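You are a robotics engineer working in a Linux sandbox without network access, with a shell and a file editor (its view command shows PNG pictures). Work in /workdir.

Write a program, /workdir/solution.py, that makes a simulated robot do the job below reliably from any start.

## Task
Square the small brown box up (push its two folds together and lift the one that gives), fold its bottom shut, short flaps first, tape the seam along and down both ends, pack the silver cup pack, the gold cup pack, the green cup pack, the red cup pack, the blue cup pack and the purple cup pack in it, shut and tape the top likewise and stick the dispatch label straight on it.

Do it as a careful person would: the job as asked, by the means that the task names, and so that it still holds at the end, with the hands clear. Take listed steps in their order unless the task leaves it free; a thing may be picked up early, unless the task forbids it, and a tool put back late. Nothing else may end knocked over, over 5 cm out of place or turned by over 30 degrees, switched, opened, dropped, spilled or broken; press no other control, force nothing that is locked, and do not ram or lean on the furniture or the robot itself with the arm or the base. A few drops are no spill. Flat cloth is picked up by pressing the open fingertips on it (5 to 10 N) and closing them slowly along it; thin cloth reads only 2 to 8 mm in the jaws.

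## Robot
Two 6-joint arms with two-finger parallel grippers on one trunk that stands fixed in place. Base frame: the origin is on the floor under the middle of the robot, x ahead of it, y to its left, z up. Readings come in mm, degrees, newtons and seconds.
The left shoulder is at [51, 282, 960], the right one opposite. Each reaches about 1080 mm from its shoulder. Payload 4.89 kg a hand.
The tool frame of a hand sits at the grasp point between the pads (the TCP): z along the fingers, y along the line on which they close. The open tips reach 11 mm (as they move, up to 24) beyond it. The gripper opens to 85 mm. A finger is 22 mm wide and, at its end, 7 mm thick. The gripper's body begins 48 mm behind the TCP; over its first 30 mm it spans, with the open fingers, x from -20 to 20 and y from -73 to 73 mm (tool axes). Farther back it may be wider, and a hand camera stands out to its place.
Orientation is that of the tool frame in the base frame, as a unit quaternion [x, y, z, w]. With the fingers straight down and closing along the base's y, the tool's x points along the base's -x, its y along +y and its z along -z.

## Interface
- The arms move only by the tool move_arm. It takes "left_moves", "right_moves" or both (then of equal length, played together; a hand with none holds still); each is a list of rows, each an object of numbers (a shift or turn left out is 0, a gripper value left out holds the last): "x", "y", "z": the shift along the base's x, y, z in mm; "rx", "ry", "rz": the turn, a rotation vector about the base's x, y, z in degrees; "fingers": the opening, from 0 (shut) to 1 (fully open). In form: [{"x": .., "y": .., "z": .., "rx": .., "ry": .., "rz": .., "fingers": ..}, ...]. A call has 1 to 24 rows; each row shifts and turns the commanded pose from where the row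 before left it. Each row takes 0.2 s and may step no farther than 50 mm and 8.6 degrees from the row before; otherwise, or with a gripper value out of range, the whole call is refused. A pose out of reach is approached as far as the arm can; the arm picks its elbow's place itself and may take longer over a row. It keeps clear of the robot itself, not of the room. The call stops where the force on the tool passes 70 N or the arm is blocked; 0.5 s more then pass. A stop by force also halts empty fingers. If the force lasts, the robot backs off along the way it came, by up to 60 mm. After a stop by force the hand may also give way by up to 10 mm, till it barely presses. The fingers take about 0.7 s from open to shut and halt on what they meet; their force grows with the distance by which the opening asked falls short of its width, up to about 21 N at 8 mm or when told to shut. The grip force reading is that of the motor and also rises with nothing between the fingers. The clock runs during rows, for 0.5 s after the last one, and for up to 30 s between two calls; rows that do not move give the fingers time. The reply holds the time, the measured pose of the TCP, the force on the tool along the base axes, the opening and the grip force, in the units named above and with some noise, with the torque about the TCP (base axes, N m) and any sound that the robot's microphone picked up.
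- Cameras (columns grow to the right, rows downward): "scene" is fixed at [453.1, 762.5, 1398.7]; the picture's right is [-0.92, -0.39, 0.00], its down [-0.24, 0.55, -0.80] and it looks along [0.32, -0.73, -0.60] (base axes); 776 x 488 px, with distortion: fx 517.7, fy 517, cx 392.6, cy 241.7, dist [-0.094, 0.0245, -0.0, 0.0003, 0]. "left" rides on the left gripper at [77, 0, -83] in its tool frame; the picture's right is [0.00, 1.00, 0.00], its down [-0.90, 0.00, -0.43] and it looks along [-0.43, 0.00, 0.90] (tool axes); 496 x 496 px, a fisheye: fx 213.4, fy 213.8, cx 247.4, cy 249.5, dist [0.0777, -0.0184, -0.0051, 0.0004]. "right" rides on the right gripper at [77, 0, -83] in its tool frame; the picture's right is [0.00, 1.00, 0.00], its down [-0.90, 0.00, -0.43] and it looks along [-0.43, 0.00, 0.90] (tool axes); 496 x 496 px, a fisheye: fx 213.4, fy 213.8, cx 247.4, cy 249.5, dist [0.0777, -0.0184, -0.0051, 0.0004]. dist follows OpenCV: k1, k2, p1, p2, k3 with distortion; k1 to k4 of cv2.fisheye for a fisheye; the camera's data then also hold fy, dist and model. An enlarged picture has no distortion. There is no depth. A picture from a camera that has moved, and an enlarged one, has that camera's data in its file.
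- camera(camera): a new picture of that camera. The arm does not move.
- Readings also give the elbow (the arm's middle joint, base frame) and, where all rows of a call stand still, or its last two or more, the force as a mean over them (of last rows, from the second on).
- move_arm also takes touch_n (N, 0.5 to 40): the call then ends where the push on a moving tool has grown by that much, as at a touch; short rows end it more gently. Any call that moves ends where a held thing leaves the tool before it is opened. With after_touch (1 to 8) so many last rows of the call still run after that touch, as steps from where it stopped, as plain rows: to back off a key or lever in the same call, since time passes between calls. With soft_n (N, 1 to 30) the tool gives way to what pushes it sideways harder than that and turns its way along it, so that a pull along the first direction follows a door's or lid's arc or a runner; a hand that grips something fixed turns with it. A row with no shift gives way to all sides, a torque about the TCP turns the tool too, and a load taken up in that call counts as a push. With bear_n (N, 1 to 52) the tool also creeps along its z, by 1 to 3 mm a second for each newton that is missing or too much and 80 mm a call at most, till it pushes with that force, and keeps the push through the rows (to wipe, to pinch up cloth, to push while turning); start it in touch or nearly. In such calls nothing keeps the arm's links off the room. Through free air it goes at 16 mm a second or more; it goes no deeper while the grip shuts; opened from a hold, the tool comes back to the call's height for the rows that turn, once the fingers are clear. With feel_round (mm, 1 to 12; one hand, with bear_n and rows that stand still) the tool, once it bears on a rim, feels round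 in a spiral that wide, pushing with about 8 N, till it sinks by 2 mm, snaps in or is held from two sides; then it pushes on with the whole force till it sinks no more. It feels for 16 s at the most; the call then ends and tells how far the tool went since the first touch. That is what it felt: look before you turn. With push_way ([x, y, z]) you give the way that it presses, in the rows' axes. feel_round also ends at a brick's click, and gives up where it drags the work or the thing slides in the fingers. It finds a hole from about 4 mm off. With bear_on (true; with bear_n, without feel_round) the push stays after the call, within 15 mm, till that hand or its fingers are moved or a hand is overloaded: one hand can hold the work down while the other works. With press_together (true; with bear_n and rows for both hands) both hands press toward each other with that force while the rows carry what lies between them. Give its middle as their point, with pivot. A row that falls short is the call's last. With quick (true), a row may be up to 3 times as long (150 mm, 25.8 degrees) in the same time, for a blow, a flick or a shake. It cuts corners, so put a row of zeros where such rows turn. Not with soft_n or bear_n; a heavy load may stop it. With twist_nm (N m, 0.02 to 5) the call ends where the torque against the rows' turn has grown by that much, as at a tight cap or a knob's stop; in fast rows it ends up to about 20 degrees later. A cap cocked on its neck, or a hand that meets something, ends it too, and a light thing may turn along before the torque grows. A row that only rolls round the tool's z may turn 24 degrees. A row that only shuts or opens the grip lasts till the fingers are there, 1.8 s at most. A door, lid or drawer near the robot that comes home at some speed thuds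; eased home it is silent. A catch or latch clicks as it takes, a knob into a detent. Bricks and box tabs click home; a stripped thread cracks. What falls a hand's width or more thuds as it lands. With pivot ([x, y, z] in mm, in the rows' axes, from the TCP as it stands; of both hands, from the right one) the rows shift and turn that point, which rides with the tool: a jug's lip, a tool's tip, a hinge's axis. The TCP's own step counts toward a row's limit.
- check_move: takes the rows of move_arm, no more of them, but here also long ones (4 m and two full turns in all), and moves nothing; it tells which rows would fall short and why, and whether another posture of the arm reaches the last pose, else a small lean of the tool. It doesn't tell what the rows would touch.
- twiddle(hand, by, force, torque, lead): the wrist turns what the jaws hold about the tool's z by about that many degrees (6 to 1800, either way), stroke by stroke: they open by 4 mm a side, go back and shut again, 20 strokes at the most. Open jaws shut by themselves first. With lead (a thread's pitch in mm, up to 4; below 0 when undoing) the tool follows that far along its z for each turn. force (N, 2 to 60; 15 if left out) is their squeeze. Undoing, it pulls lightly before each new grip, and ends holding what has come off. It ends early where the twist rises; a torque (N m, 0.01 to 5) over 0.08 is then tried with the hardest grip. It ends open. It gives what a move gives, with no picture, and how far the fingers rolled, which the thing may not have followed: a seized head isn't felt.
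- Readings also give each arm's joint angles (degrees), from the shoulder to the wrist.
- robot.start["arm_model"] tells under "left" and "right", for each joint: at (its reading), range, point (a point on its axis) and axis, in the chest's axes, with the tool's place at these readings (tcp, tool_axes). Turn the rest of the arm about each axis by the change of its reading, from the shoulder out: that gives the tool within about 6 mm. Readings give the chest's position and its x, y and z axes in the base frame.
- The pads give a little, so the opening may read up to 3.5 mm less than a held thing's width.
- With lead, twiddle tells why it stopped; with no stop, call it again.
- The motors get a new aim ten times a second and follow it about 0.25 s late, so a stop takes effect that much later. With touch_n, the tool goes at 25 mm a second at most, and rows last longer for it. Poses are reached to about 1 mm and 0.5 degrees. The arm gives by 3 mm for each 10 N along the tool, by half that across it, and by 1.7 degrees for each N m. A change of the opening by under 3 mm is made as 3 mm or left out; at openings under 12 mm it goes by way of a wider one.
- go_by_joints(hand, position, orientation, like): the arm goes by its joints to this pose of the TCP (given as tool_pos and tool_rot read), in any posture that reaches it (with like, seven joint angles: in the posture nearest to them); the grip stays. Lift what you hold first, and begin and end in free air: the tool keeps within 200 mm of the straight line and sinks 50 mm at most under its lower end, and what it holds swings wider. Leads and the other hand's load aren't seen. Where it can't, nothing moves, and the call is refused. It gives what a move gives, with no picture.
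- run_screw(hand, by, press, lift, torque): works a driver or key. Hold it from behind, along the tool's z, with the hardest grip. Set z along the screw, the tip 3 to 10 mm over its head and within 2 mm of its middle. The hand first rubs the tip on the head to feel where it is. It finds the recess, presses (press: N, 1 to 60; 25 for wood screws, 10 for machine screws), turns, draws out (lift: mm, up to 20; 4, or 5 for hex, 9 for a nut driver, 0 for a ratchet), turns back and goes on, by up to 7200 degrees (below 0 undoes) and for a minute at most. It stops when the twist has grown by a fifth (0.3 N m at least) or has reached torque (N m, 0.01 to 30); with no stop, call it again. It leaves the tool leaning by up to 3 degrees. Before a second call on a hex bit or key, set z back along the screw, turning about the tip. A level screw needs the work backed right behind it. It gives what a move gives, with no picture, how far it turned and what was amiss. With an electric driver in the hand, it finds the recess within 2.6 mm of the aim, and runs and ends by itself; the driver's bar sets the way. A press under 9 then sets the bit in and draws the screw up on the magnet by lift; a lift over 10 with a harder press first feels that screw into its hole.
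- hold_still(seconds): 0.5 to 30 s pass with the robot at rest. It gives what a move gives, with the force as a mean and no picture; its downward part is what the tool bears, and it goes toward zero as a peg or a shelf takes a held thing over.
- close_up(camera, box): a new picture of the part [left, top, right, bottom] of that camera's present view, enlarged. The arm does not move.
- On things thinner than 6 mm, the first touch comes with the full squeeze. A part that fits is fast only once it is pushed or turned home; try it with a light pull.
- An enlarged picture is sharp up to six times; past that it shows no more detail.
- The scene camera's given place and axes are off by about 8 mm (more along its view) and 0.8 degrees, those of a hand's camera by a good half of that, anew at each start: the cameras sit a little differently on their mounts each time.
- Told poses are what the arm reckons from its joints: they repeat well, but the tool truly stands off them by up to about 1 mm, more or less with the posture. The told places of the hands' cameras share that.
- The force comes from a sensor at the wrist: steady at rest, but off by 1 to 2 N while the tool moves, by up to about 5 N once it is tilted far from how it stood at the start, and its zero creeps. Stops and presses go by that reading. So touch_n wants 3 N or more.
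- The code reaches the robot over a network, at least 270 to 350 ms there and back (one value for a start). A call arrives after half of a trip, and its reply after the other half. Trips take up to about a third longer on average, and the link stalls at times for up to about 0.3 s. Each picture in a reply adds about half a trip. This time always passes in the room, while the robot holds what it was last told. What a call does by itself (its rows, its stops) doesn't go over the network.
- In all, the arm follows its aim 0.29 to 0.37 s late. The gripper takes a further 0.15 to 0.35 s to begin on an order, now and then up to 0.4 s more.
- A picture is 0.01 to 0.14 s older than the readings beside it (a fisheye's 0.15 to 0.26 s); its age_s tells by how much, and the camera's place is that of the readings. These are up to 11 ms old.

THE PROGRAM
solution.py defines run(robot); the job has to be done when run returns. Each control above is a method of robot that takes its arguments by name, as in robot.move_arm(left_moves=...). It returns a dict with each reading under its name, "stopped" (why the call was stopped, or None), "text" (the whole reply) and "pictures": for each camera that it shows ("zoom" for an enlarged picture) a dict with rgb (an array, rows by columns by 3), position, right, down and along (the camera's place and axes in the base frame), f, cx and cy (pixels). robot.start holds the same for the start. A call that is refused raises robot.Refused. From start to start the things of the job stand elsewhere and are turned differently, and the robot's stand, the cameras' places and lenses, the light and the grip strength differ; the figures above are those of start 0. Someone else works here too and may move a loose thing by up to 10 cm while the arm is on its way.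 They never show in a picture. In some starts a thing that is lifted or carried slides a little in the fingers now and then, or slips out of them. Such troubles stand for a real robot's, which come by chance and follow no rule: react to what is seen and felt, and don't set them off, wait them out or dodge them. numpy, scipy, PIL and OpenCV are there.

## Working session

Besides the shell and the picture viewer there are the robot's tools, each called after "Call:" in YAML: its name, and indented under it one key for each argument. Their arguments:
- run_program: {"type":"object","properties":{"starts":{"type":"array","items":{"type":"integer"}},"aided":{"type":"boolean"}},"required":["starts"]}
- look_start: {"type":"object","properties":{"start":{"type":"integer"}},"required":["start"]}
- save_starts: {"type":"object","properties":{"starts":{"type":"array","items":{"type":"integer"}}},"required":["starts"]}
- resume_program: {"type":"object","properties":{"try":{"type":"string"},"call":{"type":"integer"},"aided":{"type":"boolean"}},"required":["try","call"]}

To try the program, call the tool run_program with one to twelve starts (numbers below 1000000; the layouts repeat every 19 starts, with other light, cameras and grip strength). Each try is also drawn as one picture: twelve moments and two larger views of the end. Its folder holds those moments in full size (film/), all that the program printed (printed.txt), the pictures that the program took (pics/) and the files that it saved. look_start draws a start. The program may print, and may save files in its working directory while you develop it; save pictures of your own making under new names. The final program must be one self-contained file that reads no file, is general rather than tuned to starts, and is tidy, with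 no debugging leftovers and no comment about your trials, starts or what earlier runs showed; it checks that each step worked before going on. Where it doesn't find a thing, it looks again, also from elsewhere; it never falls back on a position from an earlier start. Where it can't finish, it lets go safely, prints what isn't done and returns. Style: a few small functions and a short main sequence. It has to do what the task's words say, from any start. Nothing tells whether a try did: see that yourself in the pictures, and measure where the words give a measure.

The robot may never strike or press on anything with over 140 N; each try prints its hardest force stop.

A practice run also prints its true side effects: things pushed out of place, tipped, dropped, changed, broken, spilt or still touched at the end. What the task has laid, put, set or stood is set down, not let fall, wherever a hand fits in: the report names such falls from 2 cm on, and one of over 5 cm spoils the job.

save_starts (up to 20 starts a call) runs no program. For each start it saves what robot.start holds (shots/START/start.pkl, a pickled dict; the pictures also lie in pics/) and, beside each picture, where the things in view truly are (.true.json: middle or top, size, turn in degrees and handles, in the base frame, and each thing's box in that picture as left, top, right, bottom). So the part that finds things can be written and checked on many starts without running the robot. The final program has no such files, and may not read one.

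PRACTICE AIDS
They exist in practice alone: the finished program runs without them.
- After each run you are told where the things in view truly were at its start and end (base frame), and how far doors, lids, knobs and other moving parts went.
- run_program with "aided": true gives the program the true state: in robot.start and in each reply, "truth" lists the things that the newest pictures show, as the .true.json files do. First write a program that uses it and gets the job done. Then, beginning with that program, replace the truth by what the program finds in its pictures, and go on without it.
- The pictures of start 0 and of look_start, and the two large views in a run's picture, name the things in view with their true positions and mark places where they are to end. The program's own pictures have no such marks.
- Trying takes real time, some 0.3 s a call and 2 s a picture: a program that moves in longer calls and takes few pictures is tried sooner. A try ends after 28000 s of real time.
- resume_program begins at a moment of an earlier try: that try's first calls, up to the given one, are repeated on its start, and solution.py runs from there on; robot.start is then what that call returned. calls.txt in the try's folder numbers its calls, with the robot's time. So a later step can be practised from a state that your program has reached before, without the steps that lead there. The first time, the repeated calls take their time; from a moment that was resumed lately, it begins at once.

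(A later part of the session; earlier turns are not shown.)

```bash
cd /workdir/dev; cat d_steps.py
```

```text
# ---------------------------------------------------------------- squaring the box

UPSIDE_DOWN, UPRIGHT = TABLE + FLAP + WALL + 1, TABLE + WALL + 2


def slide_route(flat, things):
    """The way for the flat box to where both hands reach its folds, clear of the other things."""
    def room(place):
        return min(25, place.gap(222, 143, things))

    def crowding(route):
        return sum((25 - room(a.toward(b, s))) ** 2 for a, b in zip(route, route[1:]) for s in np.linspace(0, 1, 8))

    goal = max((Place(715, y, TABLE, 90) for y in range(130, 291, 5)),
               key=lambda g: min(room(g), Place(*g.at(23), 90).gap(273, 35, things)) - abs(g.origin[1] - 200) / 50)
    return min(([flat, Place(*flat.at(aside), flat.yaw), goal] for aside in (0, 15, 30, -15)), key=crowding)


def on_flat_box(flat, height):
    poses = {}
    for side, u, camera in (("left", 120, 0), ("right", -120, 180)):
        point = flat.at(u, 0, height)
        poses[side] = tip_on(point, UP, reaching(side, point, flat.yaw + camera), 0.5)
    return poses


def slide_flat_box(arms, bench):
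    """Presses on the flat box with both hands and slides it till it lies well for squaring."""
    for _ in range(5):
        flat = find_flat_box(arms)
        truth(arms, "box")  # dev
        route = slide_route(flat, bench.things())
        if flat.near(route[-1], 10, 3):
            return flat
        arms.both(on_flat_box(flat, 170), on_flat_box(flat, 70))
        still = locate(arms.views(*HANDS), [FLAT_BOX], "brown", flat, (30, 30), 5, 0.35)
        if still and still.near(flat, 8, 2):
            log("   route", *[vec(*p.origin[:2], p.yaw) for p in route], round(route[-1].gap(222, 143, bench.things())))  # dev
            arms.both(on_flat_box(flat, 20))
            arms.both(on_flat_box(flat, 0), step=6)
            note(arms, "pressed")  # dev
            arms.both(*[on_flat_box(place, 0) for place in route[1:]], step=8, swing=2)
            arms.both(on_flat_box(route[-1], 60), step=20)
        arms.home(*HANDS)
    raise Trouble("the flat box does not slide")


def squaring_poses(flat, angle):
    """The left hand backs the left fold, the right one lifts the right fold till the short walls stand at the angle."""
    squeeze = np.interp(angle, [8, 32], [1, 0])
    drift = -110 * np.interp(angle, [30, 120], [0, 1])
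    lean = np.interp(angle, [45, 118], [0, 44])
    height = 2 + 22 * sin(lean)
    overhang = max(0, height - CARD) * np.tan(np.radians(max(0, angle - 90)))
    left = flat.at(220 - 9 * squeeze + CARD * sin(angle) + overhang + drift, 0, height)
    right = flat.at(-218 + 8 * squeeze + 180 * (1 - cos(angle)) - CARD * sin(angle) + 8 * min(0, cos(angle)) + drift,
                    0, max(2, 180 * sin(angle) - 4.3))
    return {"left": tip_at(left, flat.hand(0, 0, lean), 0.5, -11),
            "right": tip_at(right, flat.hand(180, 180, np.interp(angle, [70, 118], [0, 15])), 0.5, -11)}


def lift_fold(arms, flat):
    """Pushes the folds together and lifts the right one, well past square, so that the box stays open."""
    def beside(distance, height=2):
        return {h: tip_at(flat.at(s * distance, 0, height), flat.hand(90 - 90 * s), 0.5) for h, s in zip(HANDS, (1, -1))}

    arms.both(beside(237, 170), beside(237, 30))
    arms.both(beside(237), step=12)
    arms.both(beside(221.5), step=2)
    arms.rest()
    note(arms, "squeezed")  # dev
    arms.both(*[squaring_poses(flat, a) for a in (4, 6, 8, 12, 16, 20, 24, 28, 32)], step=4, swing=4)
    arms.both(*[squaring_poses(flat, a) for a in (*range(36, 91, 6), 97, 104, 111, 118)], step=8, swing=4)
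    arms.rest(4)
    note(arms, "over")  # dev
    arms.move(step=12, right=[tip_at(flat.at(-325.5 + 180 * (1 - cos(a)) - CARD * sin(a), 0, 180 * sin(a) - 4.3),
                                     flat.hand(180), 0.5, -11) for a in range(105, 44, -10)])
    arms.move(left=[shifted(arms.aim["left"], 20 * flat.u + 100 * UP)],
              right=[shifted(arms.aim["right"], -15 * flat.u + 70 * UP)])
    return Place(*flat.at(-17.5), flat.yaw)


def square_up(arms, bench):
    for _ in range(3):
        bench.box, bench.wall_angle = find_box(arms, lying_shape, lift_fold(arms, slide_flat_box(arms, bench)), 55)
        if bench.box and bench.wall_angle > 30:
            return
    raise Trouble("the box does not open")


def flap_grips(rim, R, wall_angle=90, out=0, opening=0.0):
    """Both hands on the short bottom flaps of a box that lies along y, and is then turned by R about its rim's middle."""
    across = vec(0, -cos(wall_angle), sin(wall_angle))
    grips = {}
    for side, sign, dip in (("left", 1, 28), ("right", -1, 12)):
        tool = axes(X * cos(dip) - across * sin(dip), -across)
        point = vec(-78, sign * (HALF_LONG + CARD / 2), 0) + 15 * across - out * tool[:, 2]
        grips[side] = rim + R @ point, R @ tool, opening
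    return grips


def tip_up(arms, lying, wall_angle, goal):
    """Takes the lying box by its short bottom flaps, works its corners square and stands it bottom up at the goal."""
    def on_table(angle, lift=0, **how):
        rim = vec(-47, -HALF_WIDE * cos(angle), CARD + HALF_WIDE * sin(angle) + lift)
        return flap_grips(lying.origin + R0 @ rim, R0, angle, **how)

    def tipped(pitch, angle=90, lift=10):
        rim = start + (goal.origin - start) * pitch / 90
        rim[2] = TABLE + 93.6 * cos(pitch) + 188 * sin(pitch) + lift
        yaw = np.interp(pitch, [0, 30, 90], [lying.yaw, 90, goal.yaw])
        return flap_grips(rim, turn(UP, yaw - 90) @ turn(Y, pitch), angle)

    R0 = turn(UP, lying.yaw - 90)
    start = lying.origin - 47 * R0[:, 0]
    before = on_table(wall_angle, out=70, opening=0.6)
    arms.both({h: (vec(*before[h][0][:2], 980), hand(180), 0.6) for h in HANDS}, before)
    arms.both(on_table(wall_angle, opening=0.6), step=15)
    arms.grip(0, *HANDS)
    note(arms, "flaps gripped")  # dev
    arms.both(*[on_table(a, 2) for a in np.linspace(wall_angle, 90, 4)[1:]], step=10)
    arms.both(*[tipped(p) for p in (0, 10, 20, 30)], step=20, swing=5)
    arms.both(*[tipped(30, a) for a in (105, 120, 135, 142)], step=10)
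    arms.rest(3)
    note(arms, "worked")  # dev
    arms.both(*[tipped(30, a) for a in (135, 120, 105, 90)], step=10)
    arms.both(*[tipped(p) for p in range(40, 91, 10)], step=20, swing=5)
    arms.both(tipped(90, lift=0.5), step=3)
    note(arms, "stood")  # dev
    arms.grip(0.5, *HANDS)
    arms.both({h: (arms.aim[h][0] + 55 * UP, goal.hand(90), 0.5) for h in HANDS})


def set_by_flaps(arms, box, goal, way):
    """Takes the open box by two upright flaps (the left hand's at the azimuth way), sets it at the goal and finds it."""
    def grips(share, lift, opening):
        at = box.toward(goal, share)
        out = heading(at.yaw + way) * ((HALF_LONG if way == 0 else HALF_WIDE) + CARD / 2)
        return {h: (at.at(z=75 + lift) + s * out, at.hand(way + 90), opening) for h, s in zip(HANDS, (1, -1))}

    arms.both(grips(0, 55, 0.6))
    arms.both(grips(0, 0, 0.6), step=15)
    arms.grip(0, *HANDS)
    note(arms, "regripped")  # dev
    arms.both(*[grips(s, 4, 0) for s in np.linspace(0, 1, 7)], step=12, swing=5)
    arms.both(grips(1, 0, 0), step=3)
    arms.grip(0.5, *HANDS)
    arms.both(grips(1, 50, 0.5))
    return find_standing_box(arms, goal, FLAP, "the box does not stand open where it was set")


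def stand_up(arms, bench):
    bench.look_at_cups(arms)
    goal = bench.room_for_box(705, 160, UPSIDE_DOWN, 70, 30)
    tip_up(arms, bench.box, bench.wall_angle, goal)
    box = find_standing_box(arms, goal, FLAP, "the box does not stand")
    bench.box = set_by_flaps(arms, box, bench.room_for_box(705, 150, UPSIDE_DOWN, 36, 18), 0)


# ---------------------------------------------------------------- folding the flaps

def on_flap(box, way, angle, R, opening, along=0, off=-2, lever=None):
    """Fingertips on the flap of the wall at azimuth way, folded by the angle. The lever shortens as it folds."""
    out = heading(box.yaw + way)
    normal = out * cos(angle) + UP * sin(angle)
    hinge = box.at(0, along, -4) + out * HALF_LONG if way in (0, 180) else box.at(along) + out * HALF_WIDE
    lever = lever or np.interp(angle, [0, 60, 90, 160], [78, 56, 52, 45])
    return tip_on(hinge + lever * (UP * cos(angle) - out * sin(angle)) + normal * (CARD + off), normal, R, opening)


def short_flaps(box, angle, off=-2):
    return {"left": on_flap(box, 0, angle, box.hand(0, 180, np.interp(angle, [0, 60], [10, 3])), 0.4, off=off),
            "right": on_flap(box, 180, angle, box.hand(180, 180, np.interp(angle, [100, 150], [20, 5])), 0.4, off=off)}


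def long_flaps(box, angle, off=-2):
    return {"left": on_flap(box, 90, angle, box.hand(90, 90, 30), 0.4, -25, off),
            "right": on_flap(box, -90, angle, box.hand(-90, -145, 18), 0.3, -20, off)}


def crease_short_flaps(arms, box, seconds, sides=HANDS):
    """Folds them on, far into the box, so that they spring back to level."""
    arms.both(*[short_flaps(box, a) for a in (120, 135, 150, 160)], step=8, sides=sides)
    arms.rest(seconds)
    note(arms, "creased")  # dev
    arms.both(*[short_flaps(box, a) for a in (145, 130, 110, 90, 70)], step=15, sides=sides)
    arms.rise(95, *sides)


def fold_long_flaps(arms, box, *sides):
    """Tells whether they went down; a short flap that has sprung up stops them."""
    outside = long_flaps(box, 0, 20)
    arms.both({h: raised(outside[h], 50) for h in sides}, outside, sides=sides)
    if arms.both(*[long_flaps(box, a) for a in (0, 15, 30)], step=5, touch=15, sides=sides):
        arms.both(outside, step=10, sides=sides)
        arms.rise(60, *sides)
        return False
    arms.both(*[long_flaps(box, a) for a in (45, 60, 75, 90)], long_flaps(box, 90, -10), step=7, sides=sides)
    arms.rest(2)
    note(arms, "long flaps down")  # dev
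    return True


def hold_seam(arms, box):
    """Changes to one finger of the right hand on each long flap, and finds the box shut."""
    def over(height, way=-135):
        return tip_at(box.at(38, 0, CARD + height), box.hand(way, way, 35), 1.0, 11)

    arms.both({h: raised(pose, 90) for h, pose in long_flaps(box, 90).items()}, step=15)
    arms.home("left")
    arms.move(right=[over(100), over(62)])
    arms.move(right=[over(28), over(6, -119)], step=8, swing=4)
    arms.move(right=[over(-10, -119)], step=3)
    note(arms, "seam held")  # dev
    return find_standing_box(arms, box, CARD, "the flaps do not lie shut", ["left"])


def fold_bottom(arms, bench):
    for seconds in (5, 12):
        box = bench.box
        outside = short_flaps(box, 0, 15)
        arms.both({h: raised(outside[h], 55) for h in HANDS}, outside)
        arms.both(*[short_flaps(box, a) for a in range(0, 106, 15)], step=8)
        crease_short_flaps(arms, box, seconds)
        if fold_long_flaps(arms, box, *HANDS):
            bench.box = hold_seam(arms, box)
            return
        bench.box = find_standing_box(arms, box, FLAP, "the box has given way")
    raise Trouble("the short flaps do not stay down")


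def fold_top(arms, bench):
    """The goods keep the near short flap from being creased, so the right hand holds it till a long flap covers it."""
    def flaps(angle, off=-2):
        R = box.hand(180, 180, np.interp(angle, [0, 100], [20, 50]))
        near = on_flap(box, 180, angle, R, 0.0, np.interp(angle, [0, 90], [0, -40]), off,
                       np.interp(angle, [0, 60, 100], [78, 52, 34]))
        return {**short_flaps(box, angle, off), "right": near}

    box = find_standing_box(arms, bench.box, FLAP, "the packed box does not stand open")
    box = set_by_flaps(arms, box, Place(705, 150, UPRIGHT, 36), 90)
    outside = flaps(0, 15)
    arms.both({h: raised(outside[h], 55) for h in HANDS}, outside)
    arms.both(*[flaps(a) for a in range(0, 106, 15)], step=8)
    arms.move(right=[flaps(105, -8)["right"]], step=3)
    crease_short_flaps(arms, box, 5, ["left"])
    require(fold_long_flaps(arms, box, "left"), "a short flap is in the way of the long ones")
    arms.move(right=[withdrawn(arms.aim["right"], 40), withdrawn(arms.aim["right"], 130)], step=20)
    require(fold_long_flaps(arms, box, "right"), "a short flap is in the way of the long ones")
    bench.box = hold_seam(arms, box)


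# ---------------------------------------------------------------- taping

LEG = 40
ROLLER, ROLL_RIM = vec(237, -34, 0), vec(143, 78, -24)
GRASP = (vec(50, 0, 3), axes(vec(cos(60), 0, -sin(60)), -X))
ON_ROLL = turn(Y, -21.6) @ turn(X, -90)
TOP_GRASP = (vec(50, 0, -1), ON_ROLL.T @ hand(180))


def gun_hand(origin, G, held=GRASP, opening=0.0):
    """The hand's pose for the gun with its handle's middle at origin and with axes G."""
    return origin + G @ held[0], G @ held[1], opening


def roller_at(box, held, u, z, slope, n=0):
    """The hand's pose for the gun upright over the seam, its handle rising by slope from the way it goes."""
    G = axes(box.n, -(box.u * cos(slope) + UP * sin(slope)))
    return gun_hand(box.at(u, n, z) - G @ ROLLER, G, held)


def gun_tipped(gun, held, angle, lift=0):
    """The hand's pose for the gun tipped up on the rim of its roll. Lifted level, it would swing down in the jaws."""
    G = turn(UP, np.interp(angle, [0, 72], [gun.yaw, 15])) @ turn(heading(-15), -angle)
    return gun_hand(gun.at(*ROLL_RIM[:2], max(0, 5 - 0.7 * angle) - 29 + lift) - G @ ROLL_RIM, G, held)


def slipped(slide, swing, aside=0, twist=0):
    return GRASP[0] + vec(slide, aside, 0), turn(Y, swing) @ turn(UP, twist) @ GRASP[1]


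def handle_seat(arms):
    """How the left hand sits on the handle as its camera sees it (see slipped); NaN where it is far from the grasp."""
    def model(view, seat):
        held = slipped(*seat)
        return [view.local(position + (HANDLE - held[0]) @ held[1] @ R.T)]

    views, (position, R, _) = arms.views("left"), arms.pose("left")
    seat, share = fit(views, model, (0, 0, 0, 0), (5, 5, 2, 2), "red", (60, 40, 30, 20, 12, 6, 3, 3))
    log("   seat", seat, round(share, 2), "grip", arms.reply["left_grip_force"], "true", true_seat(arms))  # dev
    return seat if share > 0.3 else seat * np.nan


def grasp_gun(arms):
    """Finds the gun, sees from close by that it still lies there, and grips its handle."""
    for _ in range(4):
        gun = find_gun(arms)
        grasp = gun_hand(gun.origin, gun.R, opening=1.0)
        arms.move(left=[raised(grasp, 110), raised(grasp, 70)])
        close = locate(arms.views("left"), [HANDLE, HUB], "red", gun, (30, 30), 10)
        truth(arms, "gun")  # dev
        if close and close.near(gun, 10, 4):
            grasp = gun_hand(close.origin, close.R, opening=1.0)
            arms.move(left=[raised(grasp, 25), grasp], step=12)
            arms.grip(0, "left")
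            if abs(arms.width("left") - 22) < 4:
                return close
            arms.grip(1, "left")
        arms.rise(120, "left")
    raise Trouble("the tape gun is not to be gripped")


def feel(arms, free, guess, force, give):
    """Tells how far beyond the guess the left hand has to go to push with the force; give is in mm per newton."""
< truncated lines 318-529 >
...ack between the fingers."""
    arms.grip((width - 6) / 85, "right")
    held = holds_cup(arms)
    note(arms, "cup gripped, force %s" % arms.reply["right_grip_force"], ["right"])  # dev
    return held


def carry_cup(arms, poses, step):
    """Tells whether the pack is still in the hand."""
    return not arms.move(right=[opened(p, arms.aim["right"][2]) for p in poses], step=step, lost=lambda: not holds_cup(arms))


def set_down(arms, pose):
    """Feels for the floor, as the pack may have slid down in the fingers, and opens them as the pose says."""
    arms.move(right=[opened(raised(pose, -6), arms.aim["right"][2])], step=3, touch=4)
    note(arms, "set %.0f" % (arms.aim["right"][0] - pose[0])[2], ["right"])  # dev
    arms.grip(pose[2], "right")
    arms.rest()


def grasp_cup(arms, colour, foot, way):
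    """Goes down to the pack in stages, seeing that it is still there, and grips it. Tells whether it was."""
    for height in (110, 50):
        arms.move(right=[within_reach("right", raised(cup_grasp(foot, *way), height))])
        expected, foot = foot, locate_cups(arms.views("right"), [colour], foot, (40, 40)).get(colour)
        truth(arms, colour)  # dev
        if foot is None or np.linalg.norm(foot - expected) > 10:
            return False
    arms.move(right=[cup_grasp((foot + expected) / 2, *way)], step=12)
    log("   way", way)  # dev
    return squeeze_cup(arms, CUP_WIDE)


def low_way(bench, grasp, way, camera):
    """As low as the other things allow to a spot beside the box, where the hand turns to the camera's azimuth."""
    def poses(u, aside, height):
        start, end = grasp[0] + (height - CUP_GRIP) * UP, bench.box.at(u, -aside, TABLE - UPRIGHT + height)
        return ([within_reach("right", cup_grasp(foot, *way, grasp[2])) for foot in np.linspace(start, end, 9)]
                + [cup_grasp(end, azimuth, way[1], grasp[2]) for azimuth in np.linspace(way[0], camera, 4)[1:]])

    def merit(spot):
        feet = np.array([pose[0] - CUP_GRIP * UP for pose in poses(*spot)])
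        room = min(10, bench.room(feet).min() - CUP_WIDE / 2, *[hand_room(bench, pose, 0) for pose in poses(*spot)])
        return room - spot[2] / 15 - np.linalg.norm(np.subtract(spot[:2], (60, 150))) / 30

    best = max(product(range(-30, 91, 30), (155, 185, 215, 245), (20, 100)), key=merit)
    log("   low way", best, round(merit(best), 1))  # dev
    return [poses(*best)[i] for i in (0, 8, 9, 10, 11)]


def stow_cup(arms, route, place):
    """Carries the gripped pack along the route and into the box, and sets it down. Tells whether it stands there."""
    high = [raised(route[-1], 100), over_flaps(route[-1]), over_flaps(place), raised(place, 110), raised(place, 33)]
    high = [within_reach("right", pose) for pose in high]
    if not (carry_cup(arms, route[:1], 12) and carry_cup(arms, route[1:], 20) and carry_cup(arms, high, 45)):
        return False
    set_down(arms, place)
    arms.move(right=[raised(place, 50)], step=25)
    stands = rim_shown(arms.views("right")[0], place[0] - CUP_GRIP * UP, 8)
    log("   stands", round(stands, 2), true_sag(arms))  # dev
    return stands > 0.55


def slot_pose(bench, u, n, camera, lean):
    """The hand's pose at the slot, moved a little if something is in the way there, and the room that it then has."""
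    def pose(du, dn):
        return cup_grasp(bench.box.at(u + du, n + dn, BOX_FLOOR - UPRIGHT), bench.box.yaw + camera, lean, (CUP_WIDE + 7) / 85)

    def room(shift):
        return min(0, bench.room(pose(*shift)[0], True) - CUP_WIDE / 2 - 2, hand_room(bench, pose(*shift), 0) + 4)

    best = max(product(range(-21, min(22, 16 - u), 3), range(-15, 16, 3)), key=lambda shift: room(shift) - np.hypot(*shift) / 9)
    return pose(*best), room(best)


def pack_cup(arms, bench, colour):
    """Packs it into the first slot that has room and that the hand reaches. Tells whether that worked."""
    def choice(u, n, camera, lean):
        way = free_way(bench, foot, camera, lean)
        place, room = slot_pose(bench, u, n, camera, way[1])
        return (room < -2, overreach("right", at_height(place, OVER_FLAPS)) > 33), way, place, camera

    foot = bench.cups.pop(colour)
    (crowded, _), way, place, camera = min((choice(*slot) for slot in SLOTS), key=lambda c: c[0])
    require(not crowded, "a fallen cup pack leaves no room in the box")
    log("   slot", (place[0] - bench.box.origin) @ bench.box.R, camera)  # dev
    packed = grasp_cup(arms, colour, foot, way) and stow_cup(arms, low_way(bench, arms.aim["right"], way, camera), place)
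    arms.move(right=[within_reach("right", raised(arms.aim["right"], 40)), over_flaps(arms.aim["right"]), BESIDE_BOX])
    if packed:
        bench.packed[colour] = place[0] - CUP_GRIP * UP
    return packed


def look_down_on(arms, point):
    arms.move(right=[within_reach("right", (vec(point[0], point[1] - 77, OVER_FLAPS - 20), hand(95), 0.9))])
    return arms.views("right")


def find_strays(arms, bench, guesses, count):
    """Looks down on the likeliest of the guesses, till so many of them have proved to be packs."""
    for _ in range(count + 4):
        if guesses and len(bench.strays) < count:
            guess = max(guesses, key=lambda s: s.score)
            found = locate_strays(look_down_on(arms, guess.origin), bench, guess.origin, (25, 25))
            stray = max(found, key=lambda s: s.score)
            log("   stray", guess.origin, round(guess.score, 2), "->", stray.origin, stray.yaw, stray.lies, round(stray.score, 2))  # dev
            truth(arms, "cup pack")  # dev
            bench.strays += [stray] * bool(stray.score > 0.66)
            guesses = [other for other in guesses if not other.near(guess, 45, 360)]
    bench.strays.sort(key=lambda s: not bench.in_box(s.origin))


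def take_stock(arms, bench):
    """Sees which packs stand in their slots and on the table, and where the others have got to."""
    bench.box = find_standing_box(arms, bench.box, FLAP, "the box does not stand open", ["right"])
    inside = look_down_on(arms, bench.box.origin)
    bench.packed = {colour: foot for colour, foot in bench.packed.items() if rim_shown(inside[0], foot, 10) > 0.6}
    bench.cups, bench.strays, missing = {}, [], [colour for colour in CUP_TINTS if colour not in bench.packed]
    if missing:
        beside = list(look_from(arms, "right", CUP_LOOKS))
        bench.cups = locate_cups(beside, missing)
        arms.move(right=[BESIDE_BOX])
    log("   stock", list(bench.packed), list(bench.cups)); truth(arms, "cup pack")  # dev
    if len(bench.cups) < len(missing):
        guesses = (locate_strays(inside, bench, bench.box.origin, (110, 70))
                   + locate_strays(beside, bench, vec(790, -125, TABLE), (200, 195)))
        find_strays(arms, bench, guesses, len(missing) - len(bench.cups))
    arms.move(right=[BESIDE_BOX])


def stray_grasp(middle, camera, lean, roll, width):
    return middle + 4 * UP, hand(camera, camera, lean) @ turn(X, roll), min(1, (width + 14) / 85)


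def way_down(bench, grasp):
    """From over the flaps to just over the grasp; into the box, upright through its middle."""
    entry = within_reach("right", raised(grasp, 110))
    if bench.in_box(grasp[0]):
        entry = bench.box.at(z=50), axes(-UP, grasp[1][:, 0]), grasp[2]
    return [over_flaps(entry), entry, raised(grasp, 55)]


def stray_way(bench, stray):
    """The values for stray_grasp that leave the hand most room, if any do. A pack that lies may be taken by its ends."""
    def room(way):
        return hand_room(bench, stray_grasp(stray.origin, *way), 55)

    ways = []
    for angle, lean in product(range(0, 360, 90 if stray.lies else 15), range(-25, 26, 5)):
        by_ends = stray.lies and angle % 180
        rolls = (0,) if not stray.lies else (-8, 0, 8) if by_ends else range(-15, 16, 5)
        ways += [((stray.yaw + angle - 75) % 360 + 75, lean, roll, CUP_HIGH if by_ends else CUP_WIDE) for roll in rolls]
    best = max((way for way in ways if way[0] <= 350), key=lambda way: room(way) - (abs(way[1]) + abs(way[2]) + way[3]) / 10)
    log("   stray way", best, round(room(best), 1))  # dev
    return best if room(best) > -9 else None


def lodged(bench, stray):
    """Whether it has fallen into the near part of the box, where it may stay, so that the hand cannot get at it."""
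    return bench.in_box(stray.origin) and (stray.origin - bench.box.origin) @ bench.box.u < 15 and not stray_way(bench, stray)


def clear_stray(arms, bench, stray):
    """Puts it on a free part of the table; one that lies, with its rim toward RIM_WAY. Gives it there, or None."""
    def merit(goal):
        room = hand_room(bench, stray_grasp(goal.origin, camera, *way[1:])) + min(50, bench.room(goal.origin))
        return room - np.linalg.norm(goal.origin[:2] - (740, -170)) / 10

    way = stray_way(bench, stray)
    require(way, "the hand has no room at a fallen cup pack")
    grasp = stray_grasp(stray.origin, *way)
    camera = (way[0] - stray.yaw + RIM_WAY - 75) % 360 + 75 if stray.lies else 180
    spots = product(range(660, 841, 20), range(-260, -79, 20))
    goal = max((Stray(x, y, TABLE, RIM_WAY, stray.lies) for x, y in spots), key=merit)
    there = stray_grasp(goal.origin, camera, *way[1:])
    halfway = at_height(stray_grasp(goal.origin, (way[0] + camera) / 2, 0, 0, way[3]), OVER_FLAPS - 50)
    down = way_down(bench, grasp)
    arms.move(right=down[:2])
    require(not arms.move(right=down[2:], step=5, swing=3, touch=10), "the way to a fallen cup pack is barred")
    arms.move(right=[grasp], step=5, touch=8)
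    if squeeze_cup(arms, way[3]) and carry_cup(arms, [*down[::-1], halfway, raised(there, 100), raised(there, 25)], 25):
        set_down(arms, there)
        arms.move(right=[withdrawn(arms.aim["right"], 70)], step=20)
        return goal
    arms.move(right=[raised(arms.aim["right"], 55), over_flaps(arms.aim["right"])], step=25)


def tip_stray(arms, stray):
    """Turns the pack by a quarter, so that one with its rim toward RIM_WAY comes to stand."""
    def leaning(middle, lean):
        return middle, hand(RIM_WAY - 180, RIM_WAY, lean), 0.9

    grasp, after = leaning(stray.origin, 55), Stray(*stray.origin[:2], TABLE, 0, not stray.lies)
    arms.move(right=[at_height(arms.aim["right"], TABLE + 160), (stray.origin + 130 * UP, hand(200), 0.9),
                     leaning(stray.origin + 130 * UP, 0), raised(grasp, 80), raised(grasp, 45)])
    arms.move(right=[grasp], step=5, touch=8)
    if squeeze_cup(arms, CUP_WIDE) and carry_cup(arms, [leaning(stray.origin + 30 * UP, lean) for lean in (55, -35)], 12):
        set_down(arms, leaning(after.origin, -35))
    arms.move(right=[withdrawn(arms.aim["right"], 70)], step=20)


def pack(arms, bench):
    """Packs that have fallen are taken out of the box at once, and stood up when the others are out of the way."""
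    arms.move(left=[GUN_LOOKS[0]], right=[BESIDE_BOX])
    loose = []
    for _ in range(24):
        if loose and (bench.in_box(loose[0].origin) or not bench.cups):
            stray = clear_stray(arms, bench, loose[0])
            if stray and not bench.cups:
                tip_stray(arms, stray)
        elif bench.cups and pack_cup(arms, bench, min(bench.cups, key=list(CUP_TINTS).index)) and bench.cups:
            continue
        take_stock(arms, bench)
        loose = [stray for stray in bench.strays if not lodged(bench, stray)]
        if not (loose or bench.cups):
            break
    require(len(bench.packed) + len(bench.strays) - len(loose) == len(CUP_TINTS), "a cup pack is missing from the box")


# ---------------------------------------------------------------- labelling

def pinch(place, skew, u, z, pitch, opening=0.0):
    """The fingers one above the other, their tips at (u, z), pointing along u but for the skew, and down by the pitch."""
    R = turn(place.n, pitch) @ axes(heading(place.yaw + skew), heading(place.yaw + skew - 90))
    return tip_at(place.at(u - 8 * sin(skew), 0, z), R, opening)


def take_label(arms):
    """By the end that stands out from the feeder, aslant where the arm does not reach it straight. Gives the skew."""
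    label = find_label(arms)
    truth(arms, "label")  # dev
    skew = next((s for s in (0, 10, 20) if np.linalg.norm(to_shoulder("right", pinch(label, s, -40, 4, 28))) < 805), 30)
    at = partial(pinch, label, skew)
    arms.move(right=[at(-120, 130, 35, 0.35), at(-80, 20, 28, 0.35)])
    arms.move(right=[at(-40, 2, 28, 0.35)], step=8)
    arms.grip(0, "right")
    note(arms, "label pinched %d" % skew, ["right"])  # dev
    arms.move(right=[at(-40, 12, 28), at(-45, 30, 28)], step=4)
    arms.move(right=[at(-100, 90, 28), at(-150, 160, 25)], step=15)
    return skew


def lay_label(arms, spot, at):
    """Lowers the drooping label till its far end sticks, and presses it on from end to end.

    Its glue clings to the right hand's finger too, so the left hand holds it down while that lets go."""
    def dab(u, z):
        return tip_at(spot.at(u, 0, z), spot.hand(0), 0.6)

    def press(*us):
        for u in us:
            arms.move(left=[at_height(arms.aim["left"], dab(u, 13)[0][2])], step=12)
            arms.move(left=[dab(u, 13), dab(u, -7)], step=6)
            arms.rest()
            note(arms, "dab")  # dev

    arms.move(right=[at(-25, 70, 20)], step=8)
    arms.move(right=[at(-27, 55, 20), at(-35, 39, 26), at(-39, 25, 32), at(-40, 18, 36)], step=3)
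    arms.move(left=[shifted(dab(40, 115), 90 * spot.n), dab(40, 65), dab(40, 25)])
    press(42, 18)
    arms.move(right=[at(-36, 24, 36)], step=3)
    arms.grip(0.18, "right")
    for u in (-42, -50, -60): arms.move(right=[at(u, 24 + (-36 - u) * 0.23, 36, 0.18)], step=3); note(arms, "pull")  # dev
    arms.move(right=[at(-75, 33, 36, 0.18)], step=3)
    note(arms, "pull")  # dev
    arms.move(right=[at(-150, 65, 30, 0.18)], step=20)
    press(-6, -28, -48)
    arms.home("right")
    arms.rise(120, "left")


def label_box(arms, bench):
    spot = Place(*bench.box.at(0, 40), bench.box.yaw)
    overlook = facing(spot.at(20, 130, 190), spot.origin, spot.yaw + 110)
    for _ in range(3):
        at = partial(pinch, spot, take_label(arms))
        arms.move(right=[at(-25, 105, 20)], left=[overlook], step=25, swing=5)
        view = arms.views("left")[0]
        hanging = view.pixels(view.local(level_grid(spot.at(5, 20, 83), (10, 10), 2)))
        log("   hanging", np.median(view.sample(view.channel("brown"), hanging))); truth(arms, "label")  # dev
        if np.median(view.sample(view.channel("brown"), hanging)) < -0.1:
            lay_label(arms, spot, at)
            break
    arms.move(left=[overlook])
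    stuck = locate(arms.views("left"), [LABEL], "white", Place(*spot.at(z=5), spot.yaw), (40, 40), 20)
    truth(arms, "label")  # dev
    box = find_standing_box(arms, bench.box, CARD, "the box is not shut")
    require(stuck and stuck.near(Place(*box.at(0, 40), box.yaw), 25, 5), "the label is not straight on the box")
```

```bash
cd /workdir/dev; sed -n 316,532p d_steps.py
```

```text
def feel(arms, free, guess, force, give):
    """Tells how far beyond the guess the left hand has to go to push with the force; give is in mm per newton."""
    way = unit(guess[0] - free[0])
    arms.move(left=[free], step=6, swing=4)
    arms.rest()
    zero = arms.force("left")
    for farther in range(-3, 19, 3):
        arms.move(left=[shifted(guess, farther * way)], step=4)
        arms.rest()
        push = (zero - arms.force("left")) @ way
        log("   feel", round(farther, 1), round(push, 1))  # dev
        if push > 4:
            farther += give * (force - push)
            arms.move(left=[shifted(guess, farther * way)], step=4)
            return farther
    raise Trouble("the box is not where it was seen")


def roll_tape(arms, box, held):
    """Rolls the tape up the near end, along the seam and down the far end, and cuts it."""
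    def at(*stop):
        return roller_at(box, held, *stop)

    def roll(*stops, step=6):
        arms.move(left=[at(*s) for s in stops], step=step, swing=4 if step < 20 else 5)
        note(arms, "roll %s" % (np.round(stops[-1], 1),), ["left"])  # dev

    arms.heard = []
    for force in (7.5, 10):
        near = feel(arms, at(-158, -LEG, 110), at(-137, -LEG, 110), force, 1.4)
        roll((near - 137, -4, 110), (near - 143, 10, 110), (near - 140, 18, 110), step=4)
        if "rip" in arms.heard:
            break
        roll((-160, 18, 110))
    require("rip" in arms.heard, "the tape does not stick")
    top = 9 - feel(arms, at(-122, 21, 108), at(-122, 9, 108), 7.5, 0.7)
    roll((-100, top, 105))
    beside = tip_at(box.at(-10, -58, CARD), box.hand(-125, -125, 35), 0.0, 11)
    arms.move(right=[raised(arms.aim["right"], 35), raised(beside, 25)], step=12)
    arms.move(right=[raised(beside, -9)], step=4)
    roll((0, top, 80), (120, top, 42), step=12)
    roll((131, top, 38), (142, top, 36), (150, 2, 35), step=4)
    far = 135 - feel(arms, at(151, -14, 35), at(135, -14, 35), 7.5, 1.3)
    low = -LEG + (142 - far)  # the wall swings the roller down by as much as it pushes it out
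    roll((far, low, 35))
    handle_seat(arms)  # dev
    arms.heard = []
    for harder in (0, 2, 4):
        roll((far - harder, low, 35), (far + 1 - harder, low, 50), step=3)
        if arms.heard[-1:] == ["snap"]:
            break
    require(arms.heard[-1:] == ["snap"], "the tape is not cut")


def carry_gun(arms, poses, step, swing=5):
    """Tells whether the gun is still in the hand."""
    def lost():
        return arms.width("left") < 10

    return not (lost() or arms.move(left=poses, step=step, swing=swing, lost=lost))


def bring_gun(arms, box, gun):
    """Takes the gripped gun to the near end of the box. Tells how it is held there, or None if it has shifted much."""
    seat = handle_seat(arms)
    carry_gun(arms, [gun_tipped(gun, GRASP, angle) for angle in (7, 20, 38, 55, 72)], 10, 4)
    note(arms, "tipped", ["left"])  # dev
    over = [roller_at(box, GRASP, *stop) for stop in ((-20, 70, 90, 230), (-100, 85, 100, 90), (-175, 80, 110))]
    for way in [gun_tipped(gun, GRASP, 72, 70), *over], [roller_at(box, GRASP, -175, -LEG, 110)]:
        if not carry_gun(arms, way, 25):
            return None
        slide, swing = (handle_seat(arms) - seat)[:2]
        if not (abs(slide) < 12 and abs(swing) < 6):
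            return None
    return slipped(slide, swing)


def lay_gun_over(arms, place):
    """A gun that has slipped out mostly stands on its roll. It is then drawn toward its place and tipped over."""
    arms.home("left")
    view = next(look_from(arms, "left", GUN_LOOKS))
    gun = locate([view], [HANDLE @ ON_ROLL.T, HUB @ ON_ROLL.T], "red", Place(720, 520, TABLE + 30, 0), (200, 220), 70, 0.7)
    truth(arms, "gun")  # dev
    if gun:
        grasp = gun_hand(gun.origin, gun.R @ ON_ROLL, TOP_GRASP, 0.85)
        goal = Place(*np.minimum(place.origin, (680, 620, np.inf)), place.yaw)
        arms.move(left=[within_reach("left", raised(grasp, 170)), raised(grasp, 60)])
        arms.move(left=[grasp], step=5, touch=10)
        arms.grip(0, "left")
        note(arms, "on roll gripped", ["left"])  # dev
        carry_gun(arms, [gun_tipped(goal, TOP_GRASP, angle) for angle in (90, 72, 60, 48)], 10, 4)
        note(arms, "laid over", ["left"]); truth(arms, "gun", "scene")  # dev
        arms.grip(0.6, "left")
        arms.move(left=[withdrawn(arms.aim["left"], 80)], step=8)
        truth(arms, "gun", "scene")  # dev


def put_gun_back(arms, box, place, held):
    """From anywhere on its way over the box. The table sets the gun level again if it has swung in the jaws."""
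    now = arms.aim["left"]
    end = np.sign((now[0] - box.origin) @ box.u)
    back = [roller_at(box, held, 125 * end, 85, 92 - 8 * end, 100), roller_at(box, held, 0, 65, 90, 245),
            gun_tipped(place, held, 72, 70), gun_tipped(place, held, 72, 45)]
    if (carry_gun(arms, [shifted(now, 35 * end * box.u + 5 * UP)], 12)
            and carry_gun(arms, [roller_at(box, held, 180 * end, 75, 90 - 20 * end)], 15) and carry_gun(arms, back, 25)
            and carry_gun(arms, [gun_tipped(place, held, angle) for angle in (72, 55, 38, 20, 7, 0)], 5, 4)):
        handle_seat(arms)  # dev
        arms.grip(1, "left")
        arms.move(left=[withdrawn(arms.aim["left"], 110)])
    else:
        arms.grip(1, "left")
        lay_gun_over(arms, place)


def tape_seam(arms, bench):
    """The right hand holds the flaps down meanwhile. A gun that shifts much in the jaws is laid down and taken anew."""
    place = None
    for _ in range(8):
        gun, held = grasp_gun(arms), None
        place = place or gun
        try:
            held = bring_gun(arms, bench.box, gun)
            if held:
                roll_tape(arms, bench.box, held)
        finally:
            put_gun_back(arms, bench.box, place, held or GRASP)
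        if held:
            bench.box = find_standing_box(arms, bench.box, CARD, "the tape does not hold the flaps")
            return
    raise Trouble("the tape gun slips in the jaws")


# ---------------------------------------------------------------- turning the box over

def quarter_turn(arms, box, goal, heights, offset):
    """Clamps the long walls between the hands and rolls the box away by a quarter turn.

    heights tell how far it reaches below the middle of its walls, before and after; the hands are offset from there."""
    def clamp(share, gap=-5, lift=0):
        roll, at = 90 * share, box.toward(goal, share)
        middle = vec(*at.origin[:2], TABLE + heights[0] * cos(roll) + heights[1] * sin(roll) + lift)
        R = at.R @ turn(Y, roll)
        poses = {}
        for side, out in zip(HANDS, (at.n, -at.n)):
            tool = axes(R @ vec(cos(28), 0, -sin(28)) * cos(28) - out * sin(28), out)
            poses[side] = tip_on(middle + R @ offset + out * (HALF_WIDE + CARD + gap), out, tool, 0.5)
        return poses

    start = clamp(0, 25)
    arms.both({h: (vec(*start[h][0][:2], 1000), clamp(0.5)[h][1], 0.5) for h in HANDS}, start)
    arms.both(clamp(0), step=5)
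    note(arms, "clamped")  # dev
    arms.both(clamp(0, lift=10), step=5)
    arms.both(*[clamp(s, lift=10) for s in np.linspace(0, 1, 10)[1:]], step=20, swing=5)
    note(arms, "rolled")  # dev
    arms.both(clamp(1, lift=-1), step=3)
    arms.both(clamp(1, 25, -1), step=8)


def turn_over(arms, bench):
    """From standing on its top flaps to standing on its taped bottom."""
    bench.look_at_cups(arms)
    goal = bench.room_for_box(710, 130, UPRIGHT, 0, 32)
    on_end = Place(*bench.box.toward(goal, 0.5).origin, 0)
    quarter_turn(arms, bench.box, on_end, (WALL / 2 + FLAP + 1, HALF_LONG + CARD), vec(-10, 0, 20))
    truth(arms, "box", "scene")  # dev
    quarter_turn(arms, on_end, goal, (HALF_LONG + CARD, WALL / 2 + CARD), vec(-35, 0, 5))
    arms.both({h: (arms.aim[h][0] + 170 * UP, goal.hand(way, way, 28), 0.5) for h, way in zip(HANDS, (90, -90))})
    bench.box = find_standing_box(arms, goal, FLAP, "the box does not stand on its bottom")


# ---------------------------------------------------------------- packing

# Places (u, n, and the hand's azimuth and least lean) that leave the far third of the box free for its short flap.
SLOTS = ((-16, 0, 360, 10), (12, 51, 270, 15), (12, -51, 90, 15), (-83, 0, 360, 10), (-55, 51, 270, 15), (-55, -51, 90, 15))
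CUP_GRIP = CUP_HIGH - 14
OVER_FLAPS = UPRIGHT + FLAP + CUP_GRIP + 30
BESIDE_BOX = (vec(710, -70, OVER_FLAPS), hand(215, 215, 10), 0.9)
RIM_WAY = 260


def cup_grasp(foot, camera, lean, opening=0.9):
    return foot + CUP_GRIP * UP, hand(camera, camera, lean), opening


def over_flaps(pose):
    return within_reach("right", at_height(pose, OVER_FLAPS))


def hand_room(bench, pose, lift=80):
    """The least room round the right hand and wrist, up to 15 mm; less also where they cannot be lifted from there."""
    position, R, opening = pose
    fingers = [block([-11, 0, 11], vec(-1, 1) * (42.5 * opening + out), [z]) for out, z in ((8, 17), (8, -10), (20, -32))]
    knuckles = block([-20, 20], np.linspace(-1, 1, 5) * (62 + 11 * opening), [-48, -78])
    body = [radius * heading(a) - back * UP for a in range(0, 360, 45) for radius, back in ((52, 85), (44, 130), (44, 170))]
    joint = np.outer((80, 120, 160), axes(R[:, 2], to_shoulder("right", pose) * (1, 1, 0))[:, 0] @ R) - 200 * UP
    points = position + np.vstack([*fingers, knuckles, body, joint, block([60, 100], [-25, 25], [-76, -110])]) @ R.T
    return min(bench.room(points, bench.in_box(position), position).min(), 3 * (points[:, 2].min() - bench.floor(position)),
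               15 - 3 * overreach("right", raised(pose, lift)))


def free_way(bench, foot, liked, least):
    """The azimuth and lean of the hand that leave it most room at the pack, near the liked azimuth."""
    return max(product(range(95, 326, 10), (least, 20)),
               key=lambda way: hand_room(bench, cup_grasp(foot, *way)) - abs(way[0] - liked) / 50 - way[1] / 5)


def holds_cup(arms):
    arms.rest()
    return arms.read("right", "grip_force") > 1


def squeeze_cup(arms, width):
    """Gently, for the cups are thin. Tells whether there is a pack between the fingers."""
    arms.grip((width - 6) / 85, "right")
    held = holds_cup(arms)
    note(arms, "cup gripped, force %s" % arms.reply["right_grip_force"], ["right"])  # dev
```

```bash
cd /workdir/dev; cat a_base.py e_main.py
```

```text
"""Squares up a flat carton, tapes its bottom, packs six cup packs, tapes its top and labels it."""
import re
from contextlib import suppress
from functools import partial
from itertools import product

import cv2
import numpy as np
from scipy.optimize import least_squares
from scipy.spatial.transform import Rotation

# Lengths are in mm, angles in degrees. A pose is (TCP position, tool axes, finger opening).
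TABLE, BOX_FLOOR = 740.0, 746.0
HALF_LONG, HALF_WIDE, WALL, FLAP, CARD = 130.0, 90.0, 101.0, 90.0, 3.6
CUP_WIDE, CUP_HIGH = 52.0, 68.0
HANDS = ("left", "right")
SHOULDER = {"left": np.array([60, 420, 960]), "right": np.array([60, -420, 960])}
X, Y, UP = np.eye(3)


class Trouble(Exception):
    """A step did not work."""


def require(condition, what):
    if not condition:
        raise Trouble(what)


# ---------------------------------------------------------------- geometry

def vec(*values):
    return np.array(values, float)


def unit(v):
    return v / np.linalg.norm(v, axis=-1, keepdims=True)


def sin(angle):
    return np.sin(np.radians(angle))


def cos(angle):
    return np.cos(np.radians(angle))


def heading(azimuth):
    return vec(cos(azimuth), sin(azimuth), 0)


def turn(axis, angle):
    return Rotation.from_rotvec(unit(axis) * angle, degrees=True).as_matrix()


def axes(z, x):
    """The frame with this z and with its x as near to the given one as can be."""
    z = unit(z)
    x = unit(x - z * (x @ z))
    return np.column_stack([x, np.cross(z, x), z])


def hand(camera, toward=0, lean=0):
    """Fingers down, the camera at one azimuth, the wrist leaning toward another."""
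    return turn(heading(toward + 90), lean) @ axes(-UP, heading(camera))


def to_shoulder(side, pose):
    """From the wrist to the point that the arm swings about."""
    return SHOULDER[side] - (pose[0] - 242 * pose[1][:, 2])


def overreach(side, pose):
    return max(0.0, np.linalg.norm(to_shoulder(side, pose)) - 908)


def within_reach(side, pose):
    return shifted(pose, unit(to_shoulder(side, pose) * (1, 1, 0)) * overreach(side, pose))


def reaching(side, point, camera):
    """Fingers down, the wrist leaning toward the shoulder where the point is far from it."""
    upright = (point + 50 * UP, hand(camera))
    dx, dy, _ = to_shoulder(side, upright)
    return hand(camera, np.degrees(np.arctan2(dy, dx)), min(30, overreach(side, upright) / 3))


def facing(point, target, camera, opening=1.0):
    """The pose at the point with the fingers toward the target, which the hand's camera then sees well."""
    return point, axes(target - point, heading(camera)), opening


def finger_reach(opening):
    return 11 + 13 * np.sqrt(1 - opening ** 2)


def tip_at(point, R, opening, edge=0):
    """The pose with the fingertips at the point, or with their edge at tool x = edge."""
    return point - R @ vec(edge, 0, finger_reach(opening)), R, opening


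def tip_on(point, normal, R, opening):
    """The pose whose fingertips just rest on a plane."""
    rise = 11 * abs(R[:, 0] @ normal) + (7 + 42.5 * opening) * abs(R[:, 1] @ normal)
    return tip_at(point + normal * rise, R, opening)


def shifted(pose, by):
    return (pose[0] + by, *pose[1:])


def raised(pose, height):
    return shifted(pose, UP * height)


def at_height(pose, z):
    return raised(pose, z - pose[0][2])


def withdrawn(pose, distance):
    return shifted(pose, -pose[1][:, 2] * distance)


def opened(pose, opening):
    return pose[0], pose[1], opening


class Place:
    """A level frame: u along its yaw, n to the left of that, z up."""

    def __init__(self, x, y, z, yaw):
        self.origin, self.yaw = vec(x, y, z), yaw
        self.R = turn(UP, yaw)
        self.u, self.n = self.R[:, 0], self.R[:, 1]

    def at(self, u=0, n=0, z=0):
        return self.origin + self.R @ vec(u, n, z)

    def hand(self, camera, toward=0, lean=0):
        return hand(self.yaw + camera, self.yaw + toward, lean)

    def toward(self, other, share):
        return Place(*(self.origin + share * (other.origin - self.origin)), self.yaw + share * (other.yaw - self.yaw))

    def near(self, other, distance, angle):
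        return np.linalg.norm((self.origin - other.origin)[:2]) < distance and abs(self.yaw - other.yaw) < angle

    def discs(self, spots):
        """From (u, n, radius) to (x, y, radius)."""
        return np.array([(*self.at(u, n)[:2], radius) for u, n, radius in spots])

    def outside(self, half_u, half_n, points):
        """How far the points lie outside a rectangle round this place; below zero within it."""
        out = abs((points[..., :2] - self.origin[:2]) @ self.R[:2, :2]) - (half_u, half_n)
        return np.linalg.norm(np.maximum(out, 0), axis=-1) + np.minimum(out.max(-1), 0)

    def gap(self, half_u, half_n, discs):
        """The room between that rectangle and the nearest of the discs."""
        return (self.outside(half_u, half_n, discs) - discs[:, 2]).min()


# ---------------------------------------------------------------- motion

WORK_AREA = vec(705, 170, 860)
HOME = {"left": facing(vec(600, 400, 1100), WORK_AREA, 165), "right": facing(vec(570, -90, 1100), WORK_AREA, 200)}


class Arms:
    """Moves the two hands through lists of poses, keeps the latest readings and takes pictures."""

    def __init__(self, robot):
        self.robot, self.reply = robot, robot.start
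        self.aim = {h: self.pose(h) for h in HANDS}
        self.heard, self.holds = [], dict.fromkeys(HANDS, False)
        self.mount = {h: np.zeros(6) for h in HANDS}
        self.cast = {h: np.zeros(2) for h in HANDS}

    def read(self, side, name):
        return np.array(self.reply[f"{side}_{name}"], float)

    def pose(self, side):
        return (self.read(side, "tool_pos"), Rotation.from_quat(self.read(side, "tool_rot")).as_matrix(),
                float(np.clip(self.width(side) / 85, 0, 1)))

    def width(self, side):
        return float(self.read(side, "gripper_width"))

    def force(self, side):
        return self.read(side, "contact_force")

    def rest(self, seconds=0.5):
        self.reply = self.robot.hold_still(seconds=seconds)

    def views(self, *sides):
        """Pictures from hands at rest in free air, whose aim is set right at the same time."""
        self.rest()
        self.aim.update({h: opened(self.pose(h), self.aim[h][2]) for h in sides})
        return [View(self.robot.camera(camera=h)["pictures"][h], h, self.mount[h], self.cast[h]) for h in sides]

    def grip(self, opening, *sides):
        self.reply = self.robot.move_arm(**{f"{h}_moves": [{"fingers": float(opening)}] for h in sides})
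        self.holds.update({h: opening < self.aim[h][2] for h in sides})
        self.aim.update({h: opened(self.aim[h], opening) for h in sides})

    def _steps(self, ways, step, swing):
        """Cuts the ways into poses that lie one row apart."""
        last, steps = {h: self.aim[h] for h in ways}, []
        for i in range(max(map(len, ways.values()))):
            goal = {h: way[min(i, len(way) - 1)] for h, way in ways.items()}
            shift = {h: goal[h][0] - last[h][0] for h in ways}
            spin = {h: Rotation.from_matrix(goal[h][1] @ last[h][1].T).as_rotvec() for h in ways}
            size = max(max(np.linalg.norm(shift[h]) / step, np.degrees(np.linalg.norm(spin[h])) / swing) for h in ways)
            for s in np.linspace(0, 1, max(1, int(np.ceil(size - 1e-6))) + 1)[1:]:
                steps.append({h: (last[h][0] + s * shift[h], Rotation.from_rotvec(s * spin[h]).as_matrix() @ last[h][1],
                                  goal[h][2]) for h in ways})
            last = goal
        return steps

    def _rows(self, side, poses):
        rows = []
        for a, b in zip([self.aim[side]] + poses, poses):
            change = np.r_[b[0] - a[0], Rotation.from_matrix(b[1] @ a[1].T).as_rotvec(degrees=True)]
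            rows.append(dict(zip(("x", "y", "z", "rx", "ry", "rz"), map(float, change)), fingers=float(b[2])))
        return rows

    def move(self, step=40, swing=8, touch=None, lost=None, **ways):
        """Follows the ways (left=[pose, ...], right=[...]) and tells whether that ended early.

        It does at a touch (N), and where the robot reports that its load is gone and lost() confirms that."""
        options = {"touch_n": touch} if touch else {}
        steps = self._steps(ways, step, swing)
        while steps:
            batch = steps[:int(np.ceil(len(steps) / np.ceil(len(steps) / 24)))]
            rows = {f"{h}_moves": self._rows(h, [s[h] for s in batch]) for h in ways}
            self.reply = self.robot.move_arm(**rows, **options)
            self.heard += re.findall(r"\w+", self.reply["text"].partition("heard:")[2].partition("\n")[0])
            why = self.reply["stopped"]
            require("out of reach" not in self.reply["text"], "a pose is out of reach")
            if not why:
                self.aim.update(batch[-1])
                steps = steps[len(batch):]
                continue
            self.aim.update({h: opened(self.pose(h), batch[0][h][2]) for h in ways})
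            if "as much as was asked" in why:
                return True
            require("left the tool" in why, why)
            if lost and lost():
                return True
            done = int(why.split("row")[1].split()[0].strip(":"))
            rest = steps[min(done, len(batch)) - 1:]
            steps = self._steps({h: [s[h] for s in rest] for h in ways}, step * 1.1 if step < 40 else step, swing)
        return False

    def both(self, *pairs, sides=HANDS, **how):
        """Like move, through poses that are given as {"left": pose, "right": pose}."""
        return self.move(**{h: [pair[h] for pair in pairs] for h in sides}, **how)

    def rise(self, height, *sides):
        self.move(**{h: [raised(self.aim[h], height)] for h in sides})

    def home(self, *sides, back=0):
        """Straight up, then to where the hands overlook the work."""
        over = {h: within_reach(h, at_height(self.aim[h], max(1040, self.aim[h][0][2]))) for h in sides}
        self.move(**{h: [over[h], shifted(HOME[h], vec(-back, 0, back))] for h in sides})


# ---------------------------------------------------------------- the job

STEPS = (("square the box up", square_up), ("stand it bottom up", stand_up), ("fold the bottom shut", fold_bottom),
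         ("tape the bottom", tape_seam), ("turn the box over", turn_over), ("pack the cup packs", pack),
         ("fold the top shut", fold_top), ("tape the top", tape_seam), ("stick the label on", label_box))


def let_go(arms):
    """Lowers what the hands hold till it rests, opens them and takes them away from the work."""
    arms.aim = {h: opened(arms.pose(h), arms.aim[h][2]) for h in HANDS}
    for side in (h for h in HANDS if arms.holds[h]):
        with suppress(Trouble, arms.robot.Refused):
            arms.move(step=5, touch=5, **{side: [at_height(arms.aim[side], TABLE + 30)]})
        arms.grip(0.8, side)
    with suppress(Trouble, arms.robot.Refused):
        arms.home(*HANDS)


def run(robot):
    arms, todo = Arms(robot), list(STEPS)
    arms.robot = Tap(robot)  # dev
    try:
        bench = resumed(arms, todo) or Bench(arms)  # dev: bench = Bench(arms)
        while todo:
            begin(arms, bench, todo)  # dev
            todo[0][1](arms, bench)
            todo.pop(0)
    except (Trouble, robot.Refused) as trouble:
        log("TROUBLE", trouble); truth(arms, "box", "scene")  # dev
        let_go(arms)
        print(f"Stopped, because {trouble}. Not done: {', '.join(name for name, _ in todo)}.")
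```

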